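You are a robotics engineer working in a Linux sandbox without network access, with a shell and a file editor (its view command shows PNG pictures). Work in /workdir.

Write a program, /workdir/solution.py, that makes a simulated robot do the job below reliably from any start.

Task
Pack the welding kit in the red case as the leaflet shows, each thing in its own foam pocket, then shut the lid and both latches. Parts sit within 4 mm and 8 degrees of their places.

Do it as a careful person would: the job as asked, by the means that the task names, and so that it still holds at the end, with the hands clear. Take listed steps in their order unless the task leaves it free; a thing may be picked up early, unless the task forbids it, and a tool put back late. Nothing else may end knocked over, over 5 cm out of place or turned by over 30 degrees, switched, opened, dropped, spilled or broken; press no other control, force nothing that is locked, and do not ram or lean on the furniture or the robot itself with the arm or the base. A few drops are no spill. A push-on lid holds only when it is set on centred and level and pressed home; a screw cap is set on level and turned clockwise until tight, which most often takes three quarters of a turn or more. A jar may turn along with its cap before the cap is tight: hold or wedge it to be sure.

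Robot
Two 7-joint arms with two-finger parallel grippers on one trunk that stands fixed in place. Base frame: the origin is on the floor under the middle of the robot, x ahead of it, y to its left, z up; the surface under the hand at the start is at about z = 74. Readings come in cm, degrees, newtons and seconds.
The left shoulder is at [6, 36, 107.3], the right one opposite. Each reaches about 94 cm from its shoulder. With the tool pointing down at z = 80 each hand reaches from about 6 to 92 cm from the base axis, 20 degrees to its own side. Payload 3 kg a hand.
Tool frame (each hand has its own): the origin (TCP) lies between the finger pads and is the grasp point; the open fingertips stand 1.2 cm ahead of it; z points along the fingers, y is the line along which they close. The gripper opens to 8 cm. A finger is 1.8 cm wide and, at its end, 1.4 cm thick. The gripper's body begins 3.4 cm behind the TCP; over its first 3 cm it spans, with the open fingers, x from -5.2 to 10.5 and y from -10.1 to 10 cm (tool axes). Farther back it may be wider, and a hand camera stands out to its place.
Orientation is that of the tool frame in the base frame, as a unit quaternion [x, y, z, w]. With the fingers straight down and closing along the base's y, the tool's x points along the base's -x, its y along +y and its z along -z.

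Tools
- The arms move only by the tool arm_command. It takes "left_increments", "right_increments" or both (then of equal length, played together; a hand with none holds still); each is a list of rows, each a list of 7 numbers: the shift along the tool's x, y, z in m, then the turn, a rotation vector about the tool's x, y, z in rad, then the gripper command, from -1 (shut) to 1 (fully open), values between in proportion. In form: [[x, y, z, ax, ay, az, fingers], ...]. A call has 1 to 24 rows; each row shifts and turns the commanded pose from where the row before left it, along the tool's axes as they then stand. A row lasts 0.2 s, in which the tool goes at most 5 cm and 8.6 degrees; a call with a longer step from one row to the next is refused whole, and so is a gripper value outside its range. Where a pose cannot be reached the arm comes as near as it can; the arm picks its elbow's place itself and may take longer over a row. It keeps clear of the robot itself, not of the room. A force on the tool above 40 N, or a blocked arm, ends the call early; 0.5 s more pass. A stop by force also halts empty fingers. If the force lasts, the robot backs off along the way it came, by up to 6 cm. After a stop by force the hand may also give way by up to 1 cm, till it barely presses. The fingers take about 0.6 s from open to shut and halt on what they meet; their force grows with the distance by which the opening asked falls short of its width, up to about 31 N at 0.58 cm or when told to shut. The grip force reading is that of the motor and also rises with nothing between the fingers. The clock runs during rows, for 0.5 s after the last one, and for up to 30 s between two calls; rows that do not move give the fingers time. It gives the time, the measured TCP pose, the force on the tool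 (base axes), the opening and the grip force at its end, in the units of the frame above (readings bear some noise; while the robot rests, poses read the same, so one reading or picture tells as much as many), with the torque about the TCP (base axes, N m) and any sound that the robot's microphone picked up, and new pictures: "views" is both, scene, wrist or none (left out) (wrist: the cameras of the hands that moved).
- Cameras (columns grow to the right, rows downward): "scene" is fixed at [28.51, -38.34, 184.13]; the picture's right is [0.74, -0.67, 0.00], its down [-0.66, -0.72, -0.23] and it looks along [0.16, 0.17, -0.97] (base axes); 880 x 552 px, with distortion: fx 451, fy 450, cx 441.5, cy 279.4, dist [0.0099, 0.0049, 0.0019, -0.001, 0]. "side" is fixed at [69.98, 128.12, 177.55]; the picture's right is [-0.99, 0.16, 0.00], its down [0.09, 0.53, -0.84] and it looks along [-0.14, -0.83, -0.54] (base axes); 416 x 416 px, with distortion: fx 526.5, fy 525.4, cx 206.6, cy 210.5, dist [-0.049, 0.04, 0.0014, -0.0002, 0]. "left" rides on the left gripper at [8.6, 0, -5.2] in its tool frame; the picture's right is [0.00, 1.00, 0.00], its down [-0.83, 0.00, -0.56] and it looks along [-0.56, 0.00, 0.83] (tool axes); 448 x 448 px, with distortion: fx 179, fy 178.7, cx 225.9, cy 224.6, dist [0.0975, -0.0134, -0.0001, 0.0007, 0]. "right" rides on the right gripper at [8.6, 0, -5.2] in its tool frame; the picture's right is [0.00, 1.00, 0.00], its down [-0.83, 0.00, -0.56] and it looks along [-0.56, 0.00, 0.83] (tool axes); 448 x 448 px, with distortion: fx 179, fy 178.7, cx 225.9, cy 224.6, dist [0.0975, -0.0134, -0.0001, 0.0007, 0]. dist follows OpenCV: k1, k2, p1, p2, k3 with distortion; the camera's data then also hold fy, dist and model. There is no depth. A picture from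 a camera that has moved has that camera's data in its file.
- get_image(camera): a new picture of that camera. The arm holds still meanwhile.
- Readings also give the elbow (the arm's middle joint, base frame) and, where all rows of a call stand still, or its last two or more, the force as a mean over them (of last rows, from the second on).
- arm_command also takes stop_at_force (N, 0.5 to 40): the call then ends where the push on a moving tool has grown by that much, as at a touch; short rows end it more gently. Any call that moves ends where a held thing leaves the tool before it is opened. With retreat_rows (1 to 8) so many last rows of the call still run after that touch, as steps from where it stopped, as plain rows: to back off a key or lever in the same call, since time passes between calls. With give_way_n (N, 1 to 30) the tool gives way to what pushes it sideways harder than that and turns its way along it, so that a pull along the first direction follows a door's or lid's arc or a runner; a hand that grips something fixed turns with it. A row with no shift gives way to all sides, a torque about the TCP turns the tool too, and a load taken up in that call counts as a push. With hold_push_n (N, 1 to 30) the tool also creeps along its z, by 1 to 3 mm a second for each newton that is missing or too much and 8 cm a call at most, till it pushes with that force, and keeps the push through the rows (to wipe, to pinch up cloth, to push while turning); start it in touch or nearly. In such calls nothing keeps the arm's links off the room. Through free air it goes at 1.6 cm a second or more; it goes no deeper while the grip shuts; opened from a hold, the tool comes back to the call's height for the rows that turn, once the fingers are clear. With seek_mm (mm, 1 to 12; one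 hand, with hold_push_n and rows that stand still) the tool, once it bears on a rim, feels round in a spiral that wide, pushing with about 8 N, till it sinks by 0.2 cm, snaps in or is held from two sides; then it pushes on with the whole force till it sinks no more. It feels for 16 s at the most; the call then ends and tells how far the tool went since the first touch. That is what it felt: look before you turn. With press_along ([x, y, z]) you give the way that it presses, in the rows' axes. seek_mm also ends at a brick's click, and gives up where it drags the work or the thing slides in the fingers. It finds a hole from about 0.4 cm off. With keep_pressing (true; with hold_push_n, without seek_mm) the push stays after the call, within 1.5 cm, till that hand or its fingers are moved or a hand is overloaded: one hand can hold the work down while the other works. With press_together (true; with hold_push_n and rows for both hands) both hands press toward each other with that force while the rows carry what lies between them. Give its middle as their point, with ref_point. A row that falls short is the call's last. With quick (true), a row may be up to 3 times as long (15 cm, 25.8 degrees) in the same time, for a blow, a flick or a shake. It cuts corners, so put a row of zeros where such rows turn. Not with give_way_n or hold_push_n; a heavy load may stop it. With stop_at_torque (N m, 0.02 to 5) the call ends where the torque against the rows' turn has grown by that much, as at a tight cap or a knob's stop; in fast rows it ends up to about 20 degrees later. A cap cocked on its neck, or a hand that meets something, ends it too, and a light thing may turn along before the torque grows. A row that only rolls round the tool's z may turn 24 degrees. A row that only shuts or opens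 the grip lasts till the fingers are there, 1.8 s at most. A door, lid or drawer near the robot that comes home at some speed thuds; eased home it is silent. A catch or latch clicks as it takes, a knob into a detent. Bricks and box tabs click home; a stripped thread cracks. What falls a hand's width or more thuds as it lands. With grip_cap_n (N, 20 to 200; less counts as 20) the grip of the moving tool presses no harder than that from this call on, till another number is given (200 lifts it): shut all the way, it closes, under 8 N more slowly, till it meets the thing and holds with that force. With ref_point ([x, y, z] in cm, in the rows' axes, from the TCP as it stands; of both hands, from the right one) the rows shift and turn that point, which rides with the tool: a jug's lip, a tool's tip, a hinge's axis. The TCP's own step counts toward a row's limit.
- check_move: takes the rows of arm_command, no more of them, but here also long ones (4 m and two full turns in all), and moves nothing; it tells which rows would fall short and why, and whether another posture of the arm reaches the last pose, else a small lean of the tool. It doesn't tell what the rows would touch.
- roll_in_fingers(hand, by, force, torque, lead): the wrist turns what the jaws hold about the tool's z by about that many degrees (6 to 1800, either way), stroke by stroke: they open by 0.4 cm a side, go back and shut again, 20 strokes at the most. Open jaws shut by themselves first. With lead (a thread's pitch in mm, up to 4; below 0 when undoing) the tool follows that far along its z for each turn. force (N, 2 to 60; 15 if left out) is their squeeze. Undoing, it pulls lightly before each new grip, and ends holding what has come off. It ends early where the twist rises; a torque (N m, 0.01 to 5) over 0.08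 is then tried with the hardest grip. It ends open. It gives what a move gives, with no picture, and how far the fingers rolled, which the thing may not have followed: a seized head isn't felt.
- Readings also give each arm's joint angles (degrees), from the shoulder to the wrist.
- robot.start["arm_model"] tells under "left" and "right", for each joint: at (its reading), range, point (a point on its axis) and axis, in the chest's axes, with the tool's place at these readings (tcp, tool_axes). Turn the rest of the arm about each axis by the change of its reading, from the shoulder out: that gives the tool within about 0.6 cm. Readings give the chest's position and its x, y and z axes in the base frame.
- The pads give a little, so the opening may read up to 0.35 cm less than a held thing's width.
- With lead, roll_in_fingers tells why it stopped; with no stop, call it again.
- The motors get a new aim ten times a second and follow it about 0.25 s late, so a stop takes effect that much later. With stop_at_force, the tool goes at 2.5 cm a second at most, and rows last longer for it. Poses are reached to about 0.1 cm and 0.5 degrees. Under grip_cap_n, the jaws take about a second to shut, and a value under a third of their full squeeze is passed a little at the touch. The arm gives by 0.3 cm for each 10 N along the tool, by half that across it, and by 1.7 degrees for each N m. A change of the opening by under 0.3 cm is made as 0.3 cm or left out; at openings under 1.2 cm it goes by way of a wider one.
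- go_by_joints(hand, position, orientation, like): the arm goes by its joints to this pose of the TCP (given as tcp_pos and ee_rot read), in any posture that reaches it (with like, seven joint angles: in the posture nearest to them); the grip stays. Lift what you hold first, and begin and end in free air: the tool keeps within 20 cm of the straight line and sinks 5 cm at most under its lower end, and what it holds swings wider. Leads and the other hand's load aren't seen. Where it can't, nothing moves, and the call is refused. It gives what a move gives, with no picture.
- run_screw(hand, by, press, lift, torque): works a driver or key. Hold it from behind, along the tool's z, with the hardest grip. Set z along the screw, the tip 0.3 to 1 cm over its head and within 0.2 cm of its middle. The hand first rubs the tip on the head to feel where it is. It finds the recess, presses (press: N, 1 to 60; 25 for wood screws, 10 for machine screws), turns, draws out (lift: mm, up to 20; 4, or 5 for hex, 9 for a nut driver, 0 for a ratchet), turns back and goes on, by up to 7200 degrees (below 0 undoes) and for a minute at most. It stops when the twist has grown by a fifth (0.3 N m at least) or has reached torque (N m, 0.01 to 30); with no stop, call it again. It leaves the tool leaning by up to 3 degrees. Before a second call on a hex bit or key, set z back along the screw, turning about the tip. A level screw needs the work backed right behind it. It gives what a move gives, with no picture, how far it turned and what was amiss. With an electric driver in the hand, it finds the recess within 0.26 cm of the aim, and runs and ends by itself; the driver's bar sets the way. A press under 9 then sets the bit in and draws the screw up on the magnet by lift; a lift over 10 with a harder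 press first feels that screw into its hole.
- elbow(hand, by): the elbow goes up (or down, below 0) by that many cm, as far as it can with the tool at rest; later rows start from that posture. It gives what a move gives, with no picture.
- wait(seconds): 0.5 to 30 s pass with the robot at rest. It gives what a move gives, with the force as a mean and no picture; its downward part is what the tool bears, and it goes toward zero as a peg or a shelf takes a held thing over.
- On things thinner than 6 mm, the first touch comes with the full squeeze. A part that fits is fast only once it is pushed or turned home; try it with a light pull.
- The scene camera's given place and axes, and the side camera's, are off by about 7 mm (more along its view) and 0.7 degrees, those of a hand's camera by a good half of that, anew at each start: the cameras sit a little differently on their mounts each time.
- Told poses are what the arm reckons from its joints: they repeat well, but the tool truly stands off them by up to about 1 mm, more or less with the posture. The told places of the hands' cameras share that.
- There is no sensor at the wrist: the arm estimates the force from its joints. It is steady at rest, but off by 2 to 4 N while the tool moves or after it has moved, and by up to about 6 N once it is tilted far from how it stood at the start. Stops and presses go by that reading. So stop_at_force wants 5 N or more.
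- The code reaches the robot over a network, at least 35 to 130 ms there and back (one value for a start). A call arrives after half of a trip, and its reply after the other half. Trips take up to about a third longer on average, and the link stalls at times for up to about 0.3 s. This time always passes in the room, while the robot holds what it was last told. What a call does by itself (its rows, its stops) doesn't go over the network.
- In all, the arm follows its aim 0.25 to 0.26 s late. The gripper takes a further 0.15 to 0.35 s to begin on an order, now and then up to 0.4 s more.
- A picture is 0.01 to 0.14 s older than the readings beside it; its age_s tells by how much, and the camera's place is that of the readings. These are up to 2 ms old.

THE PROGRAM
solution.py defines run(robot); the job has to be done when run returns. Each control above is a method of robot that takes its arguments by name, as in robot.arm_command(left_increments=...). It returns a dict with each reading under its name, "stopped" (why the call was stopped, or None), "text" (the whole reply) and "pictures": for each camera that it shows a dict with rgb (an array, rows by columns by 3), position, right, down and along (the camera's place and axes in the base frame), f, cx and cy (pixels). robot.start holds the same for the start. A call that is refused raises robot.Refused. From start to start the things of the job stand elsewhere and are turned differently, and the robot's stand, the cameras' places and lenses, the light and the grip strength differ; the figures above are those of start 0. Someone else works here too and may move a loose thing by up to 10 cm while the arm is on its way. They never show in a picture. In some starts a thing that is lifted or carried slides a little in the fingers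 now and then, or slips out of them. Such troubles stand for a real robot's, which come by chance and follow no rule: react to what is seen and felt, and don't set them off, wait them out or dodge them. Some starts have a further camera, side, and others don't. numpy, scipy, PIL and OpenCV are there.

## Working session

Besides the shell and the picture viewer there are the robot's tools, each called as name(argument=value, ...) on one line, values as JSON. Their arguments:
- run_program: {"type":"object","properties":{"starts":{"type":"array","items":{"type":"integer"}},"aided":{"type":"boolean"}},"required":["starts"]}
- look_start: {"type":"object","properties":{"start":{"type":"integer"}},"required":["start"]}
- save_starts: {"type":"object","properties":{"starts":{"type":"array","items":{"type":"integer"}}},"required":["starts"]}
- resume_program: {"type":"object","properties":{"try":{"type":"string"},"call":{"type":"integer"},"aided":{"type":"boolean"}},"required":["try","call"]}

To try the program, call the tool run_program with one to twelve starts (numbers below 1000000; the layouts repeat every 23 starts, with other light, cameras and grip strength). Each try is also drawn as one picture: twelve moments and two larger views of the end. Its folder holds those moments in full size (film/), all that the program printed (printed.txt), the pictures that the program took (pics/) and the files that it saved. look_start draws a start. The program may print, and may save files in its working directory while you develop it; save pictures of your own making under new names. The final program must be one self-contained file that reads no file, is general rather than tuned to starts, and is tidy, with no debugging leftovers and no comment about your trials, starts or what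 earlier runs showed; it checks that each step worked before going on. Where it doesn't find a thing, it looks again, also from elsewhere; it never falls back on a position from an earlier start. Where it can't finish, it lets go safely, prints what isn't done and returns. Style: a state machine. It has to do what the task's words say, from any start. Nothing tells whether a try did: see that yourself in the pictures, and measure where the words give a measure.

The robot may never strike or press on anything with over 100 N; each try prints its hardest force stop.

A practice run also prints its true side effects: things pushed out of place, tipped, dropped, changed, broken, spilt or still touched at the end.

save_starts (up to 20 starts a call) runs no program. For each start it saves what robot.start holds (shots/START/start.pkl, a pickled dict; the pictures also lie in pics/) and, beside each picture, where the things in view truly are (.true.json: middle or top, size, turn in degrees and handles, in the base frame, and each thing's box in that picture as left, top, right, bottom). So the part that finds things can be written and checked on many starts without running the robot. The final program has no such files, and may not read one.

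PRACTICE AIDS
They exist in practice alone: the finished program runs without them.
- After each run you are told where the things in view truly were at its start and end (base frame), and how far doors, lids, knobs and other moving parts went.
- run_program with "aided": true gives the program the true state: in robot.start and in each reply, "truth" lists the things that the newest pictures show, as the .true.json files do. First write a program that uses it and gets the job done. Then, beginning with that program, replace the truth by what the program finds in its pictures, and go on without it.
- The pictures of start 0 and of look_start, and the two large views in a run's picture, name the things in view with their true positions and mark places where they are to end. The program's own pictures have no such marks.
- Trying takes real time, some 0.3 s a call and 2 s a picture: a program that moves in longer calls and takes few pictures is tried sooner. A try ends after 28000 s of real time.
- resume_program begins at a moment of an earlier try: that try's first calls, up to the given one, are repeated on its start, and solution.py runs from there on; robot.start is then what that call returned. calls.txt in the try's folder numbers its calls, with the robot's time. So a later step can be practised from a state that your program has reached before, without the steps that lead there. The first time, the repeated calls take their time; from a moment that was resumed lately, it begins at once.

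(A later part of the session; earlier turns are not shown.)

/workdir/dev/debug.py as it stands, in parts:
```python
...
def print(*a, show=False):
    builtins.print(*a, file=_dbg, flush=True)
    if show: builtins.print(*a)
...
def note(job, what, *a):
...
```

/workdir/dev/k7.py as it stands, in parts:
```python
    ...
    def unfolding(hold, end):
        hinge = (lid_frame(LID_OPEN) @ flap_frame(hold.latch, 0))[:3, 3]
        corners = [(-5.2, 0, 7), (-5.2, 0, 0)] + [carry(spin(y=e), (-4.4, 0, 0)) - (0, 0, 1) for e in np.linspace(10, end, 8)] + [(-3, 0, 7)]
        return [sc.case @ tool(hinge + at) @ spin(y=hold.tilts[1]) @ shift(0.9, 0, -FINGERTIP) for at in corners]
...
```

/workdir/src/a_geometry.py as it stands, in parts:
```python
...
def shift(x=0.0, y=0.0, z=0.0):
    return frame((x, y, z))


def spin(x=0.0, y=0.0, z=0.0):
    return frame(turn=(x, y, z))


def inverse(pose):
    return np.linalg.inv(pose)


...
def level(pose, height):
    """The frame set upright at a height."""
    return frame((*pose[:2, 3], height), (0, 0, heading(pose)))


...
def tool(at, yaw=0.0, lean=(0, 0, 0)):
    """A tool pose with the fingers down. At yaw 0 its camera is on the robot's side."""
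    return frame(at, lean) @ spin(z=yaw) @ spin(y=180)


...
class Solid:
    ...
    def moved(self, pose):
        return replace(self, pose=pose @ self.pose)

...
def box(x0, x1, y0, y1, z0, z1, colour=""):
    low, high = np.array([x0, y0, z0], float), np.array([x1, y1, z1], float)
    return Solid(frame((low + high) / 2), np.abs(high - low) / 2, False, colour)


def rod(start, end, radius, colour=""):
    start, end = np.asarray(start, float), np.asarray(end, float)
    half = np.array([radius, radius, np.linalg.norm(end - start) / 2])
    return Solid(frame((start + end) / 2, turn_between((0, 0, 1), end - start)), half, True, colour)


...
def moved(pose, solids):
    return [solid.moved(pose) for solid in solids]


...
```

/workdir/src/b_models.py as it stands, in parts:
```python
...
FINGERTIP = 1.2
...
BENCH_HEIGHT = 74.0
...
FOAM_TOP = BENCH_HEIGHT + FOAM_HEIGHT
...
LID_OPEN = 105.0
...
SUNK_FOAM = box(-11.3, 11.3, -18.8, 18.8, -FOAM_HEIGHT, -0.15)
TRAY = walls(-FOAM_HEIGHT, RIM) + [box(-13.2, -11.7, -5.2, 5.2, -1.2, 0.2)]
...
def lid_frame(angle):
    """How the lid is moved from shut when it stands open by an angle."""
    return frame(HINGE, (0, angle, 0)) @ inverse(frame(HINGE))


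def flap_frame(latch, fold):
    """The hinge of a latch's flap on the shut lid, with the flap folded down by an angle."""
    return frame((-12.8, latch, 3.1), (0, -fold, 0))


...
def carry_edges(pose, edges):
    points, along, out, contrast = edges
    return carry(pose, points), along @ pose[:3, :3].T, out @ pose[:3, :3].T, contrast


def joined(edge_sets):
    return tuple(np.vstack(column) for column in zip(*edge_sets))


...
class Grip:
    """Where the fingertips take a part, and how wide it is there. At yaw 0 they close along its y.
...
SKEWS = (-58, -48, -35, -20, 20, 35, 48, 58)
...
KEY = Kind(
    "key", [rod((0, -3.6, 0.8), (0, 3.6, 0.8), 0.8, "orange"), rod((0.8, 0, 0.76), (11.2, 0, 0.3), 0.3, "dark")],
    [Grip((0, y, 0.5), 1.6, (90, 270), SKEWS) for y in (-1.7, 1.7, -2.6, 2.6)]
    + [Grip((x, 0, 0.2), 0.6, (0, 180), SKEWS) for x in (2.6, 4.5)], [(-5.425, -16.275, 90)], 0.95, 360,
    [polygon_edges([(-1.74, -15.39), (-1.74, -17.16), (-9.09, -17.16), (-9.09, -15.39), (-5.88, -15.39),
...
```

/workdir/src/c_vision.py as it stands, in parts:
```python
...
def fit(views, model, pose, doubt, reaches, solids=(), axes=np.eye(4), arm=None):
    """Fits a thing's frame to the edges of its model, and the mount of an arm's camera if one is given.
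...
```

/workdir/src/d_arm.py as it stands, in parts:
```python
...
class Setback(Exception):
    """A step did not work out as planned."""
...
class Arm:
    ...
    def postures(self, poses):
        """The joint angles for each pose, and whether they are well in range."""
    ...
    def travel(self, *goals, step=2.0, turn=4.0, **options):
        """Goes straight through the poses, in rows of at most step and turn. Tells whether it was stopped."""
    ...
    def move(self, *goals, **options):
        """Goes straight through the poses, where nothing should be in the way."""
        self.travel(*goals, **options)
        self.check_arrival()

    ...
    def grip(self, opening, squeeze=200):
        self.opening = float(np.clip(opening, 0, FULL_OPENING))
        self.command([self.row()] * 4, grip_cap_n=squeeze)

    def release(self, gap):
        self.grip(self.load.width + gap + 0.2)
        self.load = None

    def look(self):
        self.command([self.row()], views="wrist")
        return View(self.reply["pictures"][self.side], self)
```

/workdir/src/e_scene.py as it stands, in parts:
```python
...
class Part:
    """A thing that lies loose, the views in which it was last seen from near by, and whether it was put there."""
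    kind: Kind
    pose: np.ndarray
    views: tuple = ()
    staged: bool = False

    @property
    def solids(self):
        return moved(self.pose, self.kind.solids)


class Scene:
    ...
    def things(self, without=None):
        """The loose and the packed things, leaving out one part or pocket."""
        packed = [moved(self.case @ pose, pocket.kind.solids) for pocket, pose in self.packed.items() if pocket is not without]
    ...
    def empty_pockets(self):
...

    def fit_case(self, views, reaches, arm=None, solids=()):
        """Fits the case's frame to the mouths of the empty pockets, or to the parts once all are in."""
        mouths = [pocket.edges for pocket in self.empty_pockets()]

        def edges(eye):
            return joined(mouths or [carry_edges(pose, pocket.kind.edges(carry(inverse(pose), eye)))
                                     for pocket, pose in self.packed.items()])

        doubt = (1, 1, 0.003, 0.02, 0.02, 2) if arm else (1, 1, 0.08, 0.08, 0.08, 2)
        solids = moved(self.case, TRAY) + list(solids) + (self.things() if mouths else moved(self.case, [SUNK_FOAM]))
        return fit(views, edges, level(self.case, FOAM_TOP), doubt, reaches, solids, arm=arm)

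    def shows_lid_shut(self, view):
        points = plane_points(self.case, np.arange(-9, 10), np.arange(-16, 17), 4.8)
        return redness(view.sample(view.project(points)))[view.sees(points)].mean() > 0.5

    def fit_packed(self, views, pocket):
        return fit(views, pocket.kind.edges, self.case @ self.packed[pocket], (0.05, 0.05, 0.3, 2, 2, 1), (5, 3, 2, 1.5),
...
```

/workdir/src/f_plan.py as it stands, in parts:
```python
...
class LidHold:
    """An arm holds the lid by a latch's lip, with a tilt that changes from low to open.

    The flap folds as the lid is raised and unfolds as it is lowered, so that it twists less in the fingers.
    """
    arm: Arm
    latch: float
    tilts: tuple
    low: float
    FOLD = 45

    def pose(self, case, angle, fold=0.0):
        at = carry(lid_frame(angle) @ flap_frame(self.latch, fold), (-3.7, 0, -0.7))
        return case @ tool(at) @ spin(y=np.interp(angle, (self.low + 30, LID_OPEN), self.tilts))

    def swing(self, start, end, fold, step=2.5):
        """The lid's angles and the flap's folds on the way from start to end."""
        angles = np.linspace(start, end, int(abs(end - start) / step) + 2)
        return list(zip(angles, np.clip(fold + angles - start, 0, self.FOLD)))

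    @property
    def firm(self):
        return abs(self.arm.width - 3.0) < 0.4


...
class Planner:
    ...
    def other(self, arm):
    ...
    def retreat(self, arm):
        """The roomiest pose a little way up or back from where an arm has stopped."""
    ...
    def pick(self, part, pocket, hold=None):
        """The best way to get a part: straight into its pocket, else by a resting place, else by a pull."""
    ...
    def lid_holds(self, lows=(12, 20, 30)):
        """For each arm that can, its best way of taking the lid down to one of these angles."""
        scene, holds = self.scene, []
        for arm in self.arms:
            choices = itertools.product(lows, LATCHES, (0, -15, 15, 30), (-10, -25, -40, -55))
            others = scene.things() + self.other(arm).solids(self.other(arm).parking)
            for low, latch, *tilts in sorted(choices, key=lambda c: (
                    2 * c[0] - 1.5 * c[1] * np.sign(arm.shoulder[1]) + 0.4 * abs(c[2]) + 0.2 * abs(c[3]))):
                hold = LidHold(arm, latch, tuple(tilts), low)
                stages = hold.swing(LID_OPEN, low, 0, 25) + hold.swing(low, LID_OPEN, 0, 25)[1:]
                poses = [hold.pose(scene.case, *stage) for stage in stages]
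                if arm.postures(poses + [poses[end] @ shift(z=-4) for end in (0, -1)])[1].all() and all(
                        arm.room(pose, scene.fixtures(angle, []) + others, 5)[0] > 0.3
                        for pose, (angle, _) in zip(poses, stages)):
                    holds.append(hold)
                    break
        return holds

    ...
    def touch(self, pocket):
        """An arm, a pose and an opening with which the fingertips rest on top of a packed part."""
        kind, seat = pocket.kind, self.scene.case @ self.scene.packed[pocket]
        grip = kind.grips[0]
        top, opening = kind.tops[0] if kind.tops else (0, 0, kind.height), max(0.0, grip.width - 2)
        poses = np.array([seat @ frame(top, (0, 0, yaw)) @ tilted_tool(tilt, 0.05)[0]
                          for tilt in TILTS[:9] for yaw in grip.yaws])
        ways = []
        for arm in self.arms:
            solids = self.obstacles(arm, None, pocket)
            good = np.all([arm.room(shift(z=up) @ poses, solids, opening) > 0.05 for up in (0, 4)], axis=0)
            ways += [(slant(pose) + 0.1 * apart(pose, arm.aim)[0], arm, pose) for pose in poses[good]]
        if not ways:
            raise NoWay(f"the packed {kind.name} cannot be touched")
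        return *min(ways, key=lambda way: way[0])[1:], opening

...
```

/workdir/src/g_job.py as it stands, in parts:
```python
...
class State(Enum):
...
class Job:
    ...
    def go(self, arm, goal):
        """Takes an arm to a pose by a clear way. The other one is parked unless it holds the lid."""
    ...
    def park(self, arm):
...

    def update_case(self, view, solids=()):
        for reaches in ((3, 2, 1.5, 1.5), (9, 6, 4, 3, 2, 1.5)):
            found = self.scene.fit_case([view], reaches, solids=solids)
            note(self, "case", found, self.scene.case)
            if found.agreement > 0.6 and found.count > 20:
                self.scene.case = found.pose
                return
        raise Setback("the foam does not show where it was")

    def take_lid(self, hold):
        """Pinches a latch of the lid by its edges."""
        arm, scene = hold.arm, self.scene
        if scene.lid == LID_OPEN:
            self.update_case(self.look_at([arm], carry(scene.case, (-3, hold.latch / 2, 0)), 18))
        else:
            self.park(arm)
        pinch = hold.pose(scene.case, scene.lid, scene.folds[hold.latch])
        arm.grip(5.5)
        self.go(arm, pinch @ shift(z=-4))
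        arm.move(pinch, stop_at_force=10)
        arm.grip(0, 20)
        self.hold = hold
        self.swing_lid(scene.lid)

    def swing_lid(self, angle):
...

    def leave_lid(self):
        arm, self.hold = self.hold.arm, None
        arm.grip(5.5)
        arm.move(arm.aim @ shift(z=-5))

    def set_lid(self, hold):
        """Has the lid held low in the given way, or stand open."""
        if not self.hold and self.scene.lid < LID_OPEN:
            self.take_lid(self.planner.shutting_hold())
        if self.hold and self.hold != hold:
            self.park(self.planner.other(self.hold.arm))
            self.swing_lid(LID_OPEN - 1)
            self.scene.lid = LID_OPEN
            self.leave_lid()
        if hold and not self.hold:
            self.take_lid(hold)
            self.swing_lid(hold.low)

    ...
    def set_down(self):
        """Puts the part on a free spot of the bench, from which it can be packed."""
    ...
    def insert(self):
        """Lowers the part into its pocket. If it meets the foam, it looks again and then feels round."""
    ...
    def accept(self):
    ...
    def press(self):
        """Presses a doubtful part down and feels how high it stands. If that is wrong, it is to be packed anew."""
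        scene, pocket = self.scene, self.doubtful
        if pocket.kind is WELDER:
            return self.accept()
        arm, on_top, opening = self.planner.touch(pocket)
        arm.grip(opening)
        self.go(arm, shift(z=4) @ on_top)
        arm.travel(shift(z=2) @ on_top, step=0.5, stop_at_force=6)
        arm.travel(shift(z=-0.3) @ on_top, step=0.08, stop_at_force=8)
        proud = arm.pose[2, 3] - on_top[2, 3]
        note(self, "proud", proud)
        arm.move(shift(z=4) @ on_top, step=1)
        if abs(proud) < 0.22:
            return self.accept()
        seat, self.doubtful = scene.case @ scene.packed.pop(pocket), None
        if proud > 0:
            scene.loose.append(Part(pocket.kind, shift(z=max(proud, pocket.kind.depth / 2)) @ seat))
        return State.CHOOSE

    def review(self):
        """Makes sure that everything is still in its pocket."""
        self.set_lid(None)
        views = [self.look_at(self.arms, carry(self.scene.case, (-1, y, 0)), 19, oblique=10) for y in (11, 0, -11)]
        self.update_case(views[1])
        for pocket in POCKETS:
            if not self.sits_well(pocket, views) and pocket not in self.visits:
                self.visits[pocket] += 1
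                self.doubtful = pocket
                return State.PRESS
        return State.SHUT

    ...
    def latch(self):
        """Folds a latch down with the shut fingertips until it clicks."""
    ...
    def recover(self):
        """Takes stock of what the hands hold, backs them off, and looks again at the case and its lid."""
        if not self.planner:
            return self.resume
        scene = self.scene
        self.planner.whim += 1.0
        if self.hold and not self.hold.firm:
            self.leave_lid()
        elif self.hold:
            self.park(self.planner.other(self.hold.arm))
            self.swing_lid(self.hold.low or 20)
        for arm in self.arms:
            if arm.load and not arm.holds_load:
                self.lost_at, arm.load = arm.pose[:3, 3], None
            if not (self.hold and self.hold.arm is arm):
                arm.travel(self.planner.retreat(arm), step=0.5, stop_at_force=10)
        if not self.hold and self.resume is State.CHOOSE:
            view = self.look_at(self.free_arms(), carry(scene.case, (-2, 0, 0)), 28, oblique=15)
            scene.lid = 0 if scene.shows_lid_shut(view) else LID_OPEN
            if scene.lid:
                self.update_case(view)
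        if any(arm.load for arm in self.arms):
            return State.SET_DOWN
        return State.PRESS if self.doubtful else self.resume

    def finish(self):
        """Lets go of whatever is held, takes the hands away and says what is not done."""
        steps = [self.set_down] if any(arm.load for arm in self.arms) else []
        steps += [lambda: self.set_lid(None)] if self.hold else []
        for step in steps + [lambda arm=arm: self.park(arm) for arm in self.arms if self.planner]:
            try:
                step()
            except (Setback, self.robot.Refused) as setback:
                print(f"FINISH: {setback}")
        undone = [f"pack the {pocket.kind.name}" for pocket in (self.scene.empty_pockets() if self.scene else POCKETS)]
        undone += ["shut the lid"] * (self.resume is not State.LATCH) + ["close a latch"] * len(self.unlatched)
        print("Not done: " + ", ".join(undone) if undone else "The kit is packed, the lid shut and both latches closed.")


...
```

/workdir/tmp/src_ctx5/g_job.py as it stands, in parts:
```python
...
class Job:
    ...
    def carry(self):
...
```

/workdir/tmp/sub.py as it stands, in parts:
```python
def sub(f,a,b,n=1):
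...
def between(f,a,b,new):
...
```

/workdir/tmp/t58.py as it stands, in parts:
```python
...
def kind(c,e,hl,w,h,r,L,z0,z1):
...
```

```bash
cd /workdir && cat tmp/sub.py && python - <<'E'
import sys; sys.path.insert(0,'tmp')
from sub import *
B='src/b_models.py'; E_='src/e_scene.py'; F='src/f_plan.py'; G='src/g_job.py'
sub(B,'''    "key", [rod((0, -3.6, 0.8), (0, 3.6, 0.8), 0.8, "orange"), rod((0.8, 0, 0.76), (11.2, 0, 0.3), 0.3, "dark")],
    [Grip((0, y, 0.5), 1.6, (90, 270), SKEWS) for y in (-1.7, 1.7, -2.6, 2.6)]
    + [Grip((x, 0, 0.2), 0.6, (0, 180), SKEWS) for x in (2.6, 4.5)], [(-5.425, -16.275, 90)], 0.95, 360,''',
'''    "key", [box(-0.76, 0.76, -3.35, 3.35, 0.17, 1.41, "orange"), box(-0.61, 0.61, -3.35, 3.35, 0, 1.58, "orange"),
            box(-0.61, 0.61, -3.55, 3.55, 0.17, 1.41, "orange"), rod((0.8, 0, 0.8), (11.1, 0, 0.8), 0.31, "dark")],
    [Grip((0, y, 0.6), 1.6, (90, 270), SKEWS) for y in (-1.7, 1.7, -2.6, 2.6)]
    + [Grip((x, 0, 0.25), 0.6, (0, 180), SKEWS) for x in (2.6, 4.5)], [(-5.425, -16.275, 90)], 0.73, 360,''')
between(E_,'    def fit_case(','    def shows_lid_shut','''    def fit_case(self, views, reaches, arm=None, solids=()):
        """Fits the case's frame to the mouths of the empty pockets, and with it the mount of an arm's camera."""
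        mouths = joined([pocket.edges for pocket in self.empty_pockets()])
        doubt = (1, 1, 0.003, 0.02, 0.02, 2) if arm else (1, 1, 0.08, 0.08, 0.08, 2)
        return fit(views, lambda eye: mouths, level(self.case, FOAM_TOP), doubt, reaches,
                   moved(self.case, TRAY) + list(solids) + self.things(), arm=arm)

    def fit_full_case(self, views, reaches, solids=()):
        """Fits the case's frame to the parts that are packed."""
        def edges(eye):
            return joined([carry_edges(pose, pocket.kind.edges(carry(inverse(pose), eye)))
                           for pocket, pose in self.packed.items()])

        return fit(views, edges, level(self.case, FOAM_TOP), (1, 1, 0.003, 0.02, 0.02, 2), reaches,
                   moved(self.case, TRAY + [SUNK_FOAM]) + list(solids))

''')
between(G,'    def update_case(','    def take_lid','''    def update_case(self, view, solids=()):
        scene = self.scene
        ways = [scene.fit_case] * bool(scene.empty_pockets()) + [scene.fit_full_case] * bool(scene.packed)
        for way, reaches in itertools.product(ways, ((3, 2, 1.5, 1.5), (9, 6, 4, 3, 2, 1.5))):
            found = way([view], reaches, solids=solids)
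            note(self, "case", found, self.scene.case)
            if found.agreement > (0.6 if way == scene.fit_case else 0.45) and found.count > 35:
                scene.case = found.pose
                return
        raise Setback("the foam does not show where it was")

''')
between(G,'    def leave_lid(','    def set_lid','''    def leave_lid(self):
        """Lets go of the latch. On the open lid, its flap is then stood up again."""
        hold, scene, self.hold = self.hold, self.scene, None
        hold.arm.grip(5.5)
        hold.arm.move(hold.arm.aim @ shift(z=-5))
        if scene.lid == LID_OPEN:
            hold.arm.grip(0)
            hold.arm.move(*hold.unfolding(scene.case), step=0.7, stop_at_force=12)
            scene.folds[hold.latch] = hold.UPRIGHT

''')
sub(F,'''    FOLD = 45
''','''    FOLD, UPRIGHT = 35, 12
''')
sub(F,'''    @property
    def firm(self):''','''    def unfolding(self, case):
        """The poses through which the shut fingertips stand the open lid's flap upright."""
        hinge = (lid_frame(LID_OPEN) @ flap_frame(self.latch, 0))[:3, 3]
        arc = [carry(spin(y=angle), (-4.4, 0, 0)) - (0, 0, 1) for angle in np.linspace(10, 83, 8)]
        return [case @ tool(hinge + corner) @ spin(y=self.tilts[1]) @ shift(0.9, 0, -FINGERTIP)
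                for corner in [(-5.2, 0, 7), (-5.2, 0, 0), *arc, (-3, 0, 7)]]

    @property
    def firm(self):''')
sub(F,'''                if arm.postures(poses + [poses[end] @ shift(z=-4) for end in (0, -1)])[1].all() and all(''',
'''                around = [poses[end] @ shift(z=-4) for end in (0, -1)] + (hold.unfolding(scene.case) if low else [])
                if arm.postures(poses + around)[1].all() and all(''')
sub(F,'''kind, seat = pocket.kind, self.scene.case @ self.scene.packed[pocket]''','''kind, seat = pocket.kind, level(self.scene.case, FOAM_TOP) @ self.scene.packed[pocket]''')
between(G,'        arm.travel(shift(z=-0.3) @ on_top','    def review(','''        arm.travel(shift(z=-0.6) @ on_top, step=0.08, stop_at_force=8)
        proud = arm.pose[2, 3] - on_top[2, 3]
        note(self, "proud", proud)
        arm.move(shift(z=4) @ on_top, step=1)
        if -0.4 < proud < 0.3:
            return self.accept()
        seat, self.doubtful = scene.packed.pop(pocket), None
        if proud > 0:
            scene.loose.append(Part(pocket.kind, shift(z=max(proud, pocket.kind.depth / 2)) @ scene.case @ seat))
            if not self.planner.pick(scene.loose[-1], pocket):
                print(f"PRESS: the {pocket.kind.name} stands {proud:.1f} cm high and cannot be taken out")
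                scene.loose.pop()
                scene.packed[pocket] = seat
        return State.CHOOSE

''')
between(G,'        self.planner.whim += 1.0\n','        if not self.hold and self.resume is State.CHOOSE','''        self.planner.whim += 1.0
        for arm in self.arms:
            if arm.load and not arm.holds_load:
                self.lost_at, arm.load = arm.pose[:3, 3], None
            if not (self.hold and self.hold.arm is arm):
                arm.travel(self.planner.retreat(arm), step=0.5, stop_at_force=10)
        if self.hold and not self.hold.firm:
            self.leave_lid()
        elif self.hold and abs(scene.lid - self.hold.low) > 1:
            self.park(self.planner.other(self.hold.arm))
            self.swing_lid(self.hold.low or 20)
''')
between(G,'    def finish(self):','        undone = [','''    def finish(self):
        """Lets go of whatever is held, takes the hands away and says what is not done."""
        steps = [lambda: any(arm.load for arm in self.arms) and self.set_down(),
                 lambda: [arm.lay_down() for arm in self.arms if arm.load],
                 lambda: self.hold and self.set_lid(None),
                 lambda: self.hold and self.leave_lid()]
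        for step in steps + [lambda arm=arm: self.park(arm) for arm in self.arms if self.planner]:
            try:
                step()
            except (Setback, self.robot.Refused) as setback:
                print(f"FINISH: {setback}")
''')
sub('src/d_arm.py','''    def look(self):''','''    def lay_down(self):
        """Lowers the load onto whatever is under it and lets go."""
        self.travel(shift(z=BENCH_HEIGHT - self.aim[2, 3]) @ self.aim, step=0.3, stop_at_force=6)
        self.release(0.8)
        self.move(shift(z=5) @ self.aim, step=1)

    def look(self):''')
E
./build.sh dev/debug.py; cat tmp/t41.py; cat tmp/allfake.sh; wc -l tmp/fake.py
```

```text
def sub(f,a,b,n=1):
    f='/workdir/'+f; s=open(f).read(); assert s.count(a)>=1,(f,a); open(f,'w').write(s.replace(a,b) if n==0 else s.replace(a,b,n))
def between(f,a,b,new):
    f='/workdir/'+f; s=open(f).read(); i=s.index(a); j=s.index(b,i) if b else len(s); open(f,'w').write(s[:i]+new+s[j:])
from feas import *
for k in range(23):
    sc,arms,pl=setup(k); print(k,sc.case[:2,3].round(),[(h.arm.side[0],h.latch,h.tilts,h.low) for h in pl.lid_holds()+pl.lid_holds((0,))],flush=True)
cd /workdir/tmp; rm -f fk_*.txt; echo $@ | tr ' ' '\n' | OMP_NUM_THREADS=1 xargs -P2 -I{} sh -c 'timeout 900 python3 fake.py {} $SEED > fk_{}.txt 2>&1'; for k in $@; do tail -n 8 fk_$k.txt; done
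71 tmp/fake.py
```

```bash
cd /workdir/tmp && cat feas.py | head -40; cat fake.py; sed -i 's/sc,arms,pl=setup(k); print(k,sc.case\[:2,3\].round(),\[(h.arm.side\[0\],h.latch,h.tilts,h.low) for h in pl.lid_holds()+pl.lid_holds((0,))\],flush=True)/sc,arms,pl=setup(k); H=pl.lid_holds(); sc.loose=[]; sc.packed={p:p.pose for p in S.POCKETS}; print(k,sc.case[:2,3].round(),*[f"{h.arm.side[0]}{h.latch:.0f}{h.tilts}{h.low}" for h in H+pl.lid_holds((0,))],flush=True)/' t41.py; time python t41.py
```

```text
import sys; sys.path.insert(0,'/workdir/tmp')
from show import *
import time
np.set_printoptions(suppress=True,precision=1)
L=pickle.load(open('/workdir/tmp/layouts.pkl','rb'))
KEYS={1:(18.3,-32.2,65),2:(20.7,-17,-76),3:(19.6,-26.6,-73),4:(18.8,-25,-73),5:(18.3,-25,-81),6:(28,-15,-146),8:(21,-32,11),9:(21.8,-16.3,-25),11:(19,-14,-89),12:(19,-8,10),13:(20,-28,0),16:(18,-30,-54),17:(24,-28,-10),18:(22,-22,16),19:(19,-34,28),20:(13.4,-26.3,-90),22:(24,-32,8)}
class R: pass
def kind_of(n):
    for k in S.KIT:
        if k.name in n: return k
def setup(k,seed=0):
    r=R(); r.start=pickle.load(open(f'/workdir/shots/{k}/start.pkl','rb')); arms=[S.Arm(r,'right'),S.Arm(r,'left')]
    c=L[k]['case']; sc=S.Scene(S.frame((c[0,3],c[1,3],76.18),(0,0,S.heading(c))))
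    for t in L[k]['things']:
        kd=kind_of(t['name'])
        if kd is not S.KEY: sc.loose.append(S.Part(kd,S.frame((*t['centre'][:2],74),(0,0,t['yaw']))))
    rng=np.random.default_rng(k+seed)
    while True:
        u,v,y=KEYS[k] if k in KEYS and not seed else (rng.uniform(15,32),rng.uniform(-22,10),rng.uniform(-180,180))
        p=sc.case@S.frame((u,v,-2.18),(0,0,y))
        if k in KEYS and not seed or S.distance(sc.fixtures()[1:]+sc.things(),S.carry(p,S.KEY.shell)).min()>1.5: break
    sc.loose.append(S.Part(S.KEY,p))
    return sc,arms,S.Planner(sc,arms)
def yaw(p): return np.degrees(np.arctan2(-p[0,1]-p[1,0],p[1,1]-p[0,0]))*-1
if __name__=='__main__':
  for k in map(int,sys.argv[1:]):
    sc,arms,pl=setup(k); t0=time.time()
    out=[f"L{k} "+' '.join(f"{h.arm.side[0]}{h.latch:.0f}/{h.low}" for h in pl.lid_holds())]
    for pocket in S.POCKETS:
        ps=[p for p in sc.loose if p.kind is pocket.kind]
        if not ps: continue
        for p in ps:
            t=time.time(); pk=pl.pick(p,pocket)
            if pk: break
        uv=S.carry(S.inverse(sc.case),p.pose[:3,3])
        nm=''.join(w[:3] for w in p.kind.name.split()[:2])
        if pk is None: out.append(f"!!{nm}({uv[0]:.0f},{uv[1]:.0f},{S.heading(p.pose):.0f})")
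        elif not pk.direct:
            g=pk.grasp; sk=S.apart(g.before,g.after)[1]
            out.append(f"{nm}({uv[0]:.0f},{uv[1]:.0f}){pk.arm.side[0]}"+('L' if pk.hold else '')+f"t{S.slant(g.after):.0f}"+(f's{sk:.0f}' if sk>1 else '')+(f' PULL{pk.pull[:2]}' if pk.pull is not None else ''))
"""kinematic fake robot; vision is replaced by the truth"""
import sys,os; sys.path.insert(0,'/workdir/tmp')
k=int(sys.argv[1]); seed=int(sys.argv[2]) if len(sys.argv)>2 else 0
os.makedirs(f'/workdir/tmp/fake/{k}',exist_ok=True); os.chdir(f'/workdir/tmp/fake/{k}')
from feas import *
from scipy.spatial.transform import Rotation as Ro
W,karms,_=setup(k,seed); K={a.side:a for a in karms}; W.held={}
class Robot:
    class Refused(Exception): pass
    def __init__(s): s.start=pickle.load(open(f'/workdir/shots/{k}/start.pkl','rb')); s.t=0; s.sw=0
    def reply(s,text=''):
        r=dict(stopped=None,text=text,time=s.t,pictures={})
        for n,a in K.items():
            r.update({n+'_tcp_pos':a.pose[:3,3],n+'_ee_rot':Ro.from_matrix(a.pose[:3,:3]).as_quat(),n+'_width':a.width,n+'_contact_force':[0,0,0],n+'_joint angles':a.angles})
        return r
    def arm_command(s,grip_cap_n=None,**kw):
        n='left' if 'left_increments' in kw else 'right'; a=K[n]; rows=kw[n+'_increments']; text=''
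        for r in rows:
            assert np.linalg.norm(r[:3])<=.05 and np.degrees(np.linalg.norm(r[3:6]))<8.6
            a.pose=a.pose@S.frame(np.array(r[:3])*100,np.degrees(r[3:6])); s.t+=.2
        s.t+=.6; op=(rows[-1][6]+1)*4
        if any(any(r[:6]) for r in rows):
            an,ok=a.postures([a.pose]); a.angles=an[0]
            if not ok[0]: S.print('  !! out of reach',n,an[0].round())
        if grip_cap_n:
            if op>0.01:
                if n in W.held:
                    p,rel=W.held.pop(n); p.pose=a.pose@rel
                    if p.pose[2,3]<74.3: p.pose[2,3]=74; W.loose.append(p)
                a.width=op
            elif grip_cap_n==20: a.width=3.0
            elif a.pose[2,3]<79:
                pl=job.plan; p=min(W.loose,key=lambda p:S.apart(p.pose,pl.part.pose)[0]); W.loose.remove(p); W.held[n]=(p,S.inverse(pl.grasp.after)); a.width=pl.grasp.width-.1
            else: a.width=0
        if job.resume is S.State.LATCH: text='heard: click'
        return s.reply(text)
    def go_by_joints(s,hand,position,orientation,like):
        a=K[hand]; P=a.chain(np.linspace(a.angles,like,20))[2][:,:3,3]; lo=min(a.pose[2,3],position[2])
        d=S.unit(P[-1]-P[0]); off=np.linalg.norm((P-P[0])-np.clip((P-P[0])@d,0,np.linalg.norm(P[-1]-P[0]))[:,None]*d,axis=1).max()
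        if off>20 or P[:,2].min()<lo-5: S.print('  !! would refuse',off,lo-P[:,2].min())
        a.pose=S.frame(position,Ro.from_quat(orientation).as_rotvec(degrees=True)); a.angles=np.array(like); s.t+=3; s.sw+=1
        return s.reply()
class V:
    def __init__(s,arm): s.arm=arm; s.eye=S.carry(arm.pose,S.CAMERA_AT)
S.Arm.look=lambda s: V(s)
S.spot_case=lambda v: W.case
S.Scene.fit_case=lambda s,*a,**kw: S.Fit(W.case,1,100)
def near(p): return min([q for q in W.loose if q.kind is p.kind],key=lambda q:S.apart(p.pose,q.pose)[0])
def fit_part(s,views,p,*a,**kw):
    if getattr(p,'pulled',0): near(p).pose=p.pose
    return S.Fit(near(p).pose.copy(),1,100)
S.Scene.fit_part=fit_part
S.Scene.identify=lambda s,v,p:(p.kind,fit_part(s,v,p))
S.Scene.fit_packed=lambda s,v,po:S.Fit(s.case@s.packed[po],1,100)
S.Scene.shows_lid_shut=lambda s,v:False
def detect(s,views):
    for p in W.loose:
        if not any(S.apart(p.pose,q.pose)[0]<1 for q in s.loose) and any(np.linalg.norm(v.eye-p.pose[:3,3])<30 and not S.hidden(s.fixtures(),v.eye,p.pose[None,:3,3]+(0,0,1.5)).any() for v in views): s.loose.append(S.Part(p.kind,p.pose.copy()))
S.Scene.detect=detect
S.Job.fit_load=lambda s,arm,*a:S.Fit(arm.load.pose,1,100)
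_pull=S.Job.pull
def pull(s): s.plan.part.pulled=1; return _pull(s)
S.Job.pull=pull
_ex=S.Router.escape
_sl=S.Job.take_lid; N=[0]
def tl(s,h): N[0]+=1; _sl(s,h)
S.Job.take_lid=tl
S.Fit.__str__=lambda s:''
r=Robot(); job=S.Job(S.Counting(r)); job.run()
T=open('debug.txt').read().split('\n'); bad=[l for l in T if '!!' in l or 'no look' in l or l[:4].isupper() and l[0]!='[']
print(f"L{k} t{r.t:.0f} cpu{time.process_time():.0f} swings{r.sw} lid{N[0]} set{sum('] SET_DOWN' in l for l in T)}",T[-2][:60]); [print('   ',l[:150]) for l in bad[:7]]
0 [ 47. -19.] r-11(15, -10)20 l11(0, -10)12 r11(0, -10)0 l11(0, -10)0
1 [ 57. -19.] r-11(0, -10)12 l11(0, -25)12 r-11(0, -10)0 l11(0, -25)0
2 [ 56. -19.] r-11(0, -10)12 l11(0, -25)12 r-11(0, -10)0 l11(0, -25)0
3 [56. -9.] r-11(0, -10)12 l11(0, -10)12 r-11(0, -10)0 l11(0, -10)0
4 [56. -9.] r-11(0, -10)12 l11(0, -10)12 r-11(0, -10)0 l11(0, -10)0
5 [47. -9.] r-11(15, -10)12 l11(0, -10)12 r11(0, -10)0 l11(0, -10)0
6 [57. -9.] r-11(0, -10)12 l11(0, -10)12 r-11(0, -10)0 l11(0, -10)0
7 [46. -9.] r-11(15, -10)12 l11(0, -10)12 r11(0, -10)0 l11(0, -10)0
8 [ 56. -19.] r-11(0, -10)12 l11(0, -25)12 r-11(0, -10)0 l11(0, -25)0
9 [ 41. -14.] r-11(30, -10)20 l11(0, -10)12 r11(0, -10)0 l11(0, -10)0
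10 [56. -9.] r-11(0, -10)12 l11(0, -10)12 r-11(0, -10)0 l11(0, -10)0
11 [ 57. -19.] r-11(0, -10)12 l11(0, -25)12 r-11(0, -10)0 l11(0, -25)0
12 [46. -9.] r-11(15, -10)12 l11(0, -10)12 r11(0, -10)0 l11(0, -10)0
13 [ 47. -29.] r-11(15, -10)20 l11(0, -25)12 r11(0, -10)0 l11(0, -25)0
14 [ 47. -10.] r-11(15, -10)12 l11(0, -10)12 r11(0, -10)0 l11(0, -10)0
15 [ 56. -10.] r-11(0, -10)12 l11(0, -10)12 r-11(0, -10)0 l11(0, -10)0
16 [ 51. -14.] r-11(15, -10)12 l11(0, -10)12 r-11(0, -10)0 l11(0, -10)0
17 [47. -9.] r-11(15, -10)12 l11(0, -10)12 r11(0, -10)0 l11(0, -10)0
18 [ 51. -24.] r-11(15, -10)12 l11(0, -25)12 r11(0, -10)0 l11(0, -25)0
19 [ 51. -15.] r-11(15, -10)12 l11(0, -10)12 r-11(0, -10)0 l11(0, -10)0
20 [ 41. -35.] r-11(30, -10)20 l11(15, -25)12 l11(0, -55)0
21 [56. -9.] r-11(0, -10)12 l11(0, -10)12 r-11(0, -10)0 l11(0, -10)0
22 [ 57. -19.] r-11(0, -10)12 l11(0, -25)12 r-11(0, -10)0 l11(0, -25)0
real	0m13.076s
user	0m12.931s
sys	0m0.098s
```

```bash
cd /workdir && sed -i 's/^S.Scene.fit_case=lambda s,\*a,\*\*kw: S.Fit(W.case,1,100)/S.Scene.fit_case=S.Scene.fit_full_case=lambda s,*a,**kw: S.Fit(W.case,1,100)/' tmp/fake.py && time bash tmp/allfake.sh 12 20 13 14
```

```text
L12 t1223 cpu65 swings224 lid4 set3 The kit is packed, the lid shut and both latches closed.
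L20 t1441 cpu75 swings265 lid6 set4 The kit is packed, the lid shut and both latches closed.
    CALIBRATE: the left arm has no clear way
L13 t1572 cpu67 swings292 lid8 set3 The kit is packed, the lid shut and both latches closed.
      !! out of reach right [ 37.  -0.  -0. 171.   0.   9.  36.]
      !! out of reach right [ 37.  -8.  -0. 173.   0.  16.  37.]
L14 t1483 cpu131 swings287 lid6 set2 The kit is packed, the lid shut and both latches closed.
       no look (24, -16) no camera gets a view of that place
real	3m29.776s
user	5m19.798s
sys	0m19.302s
```

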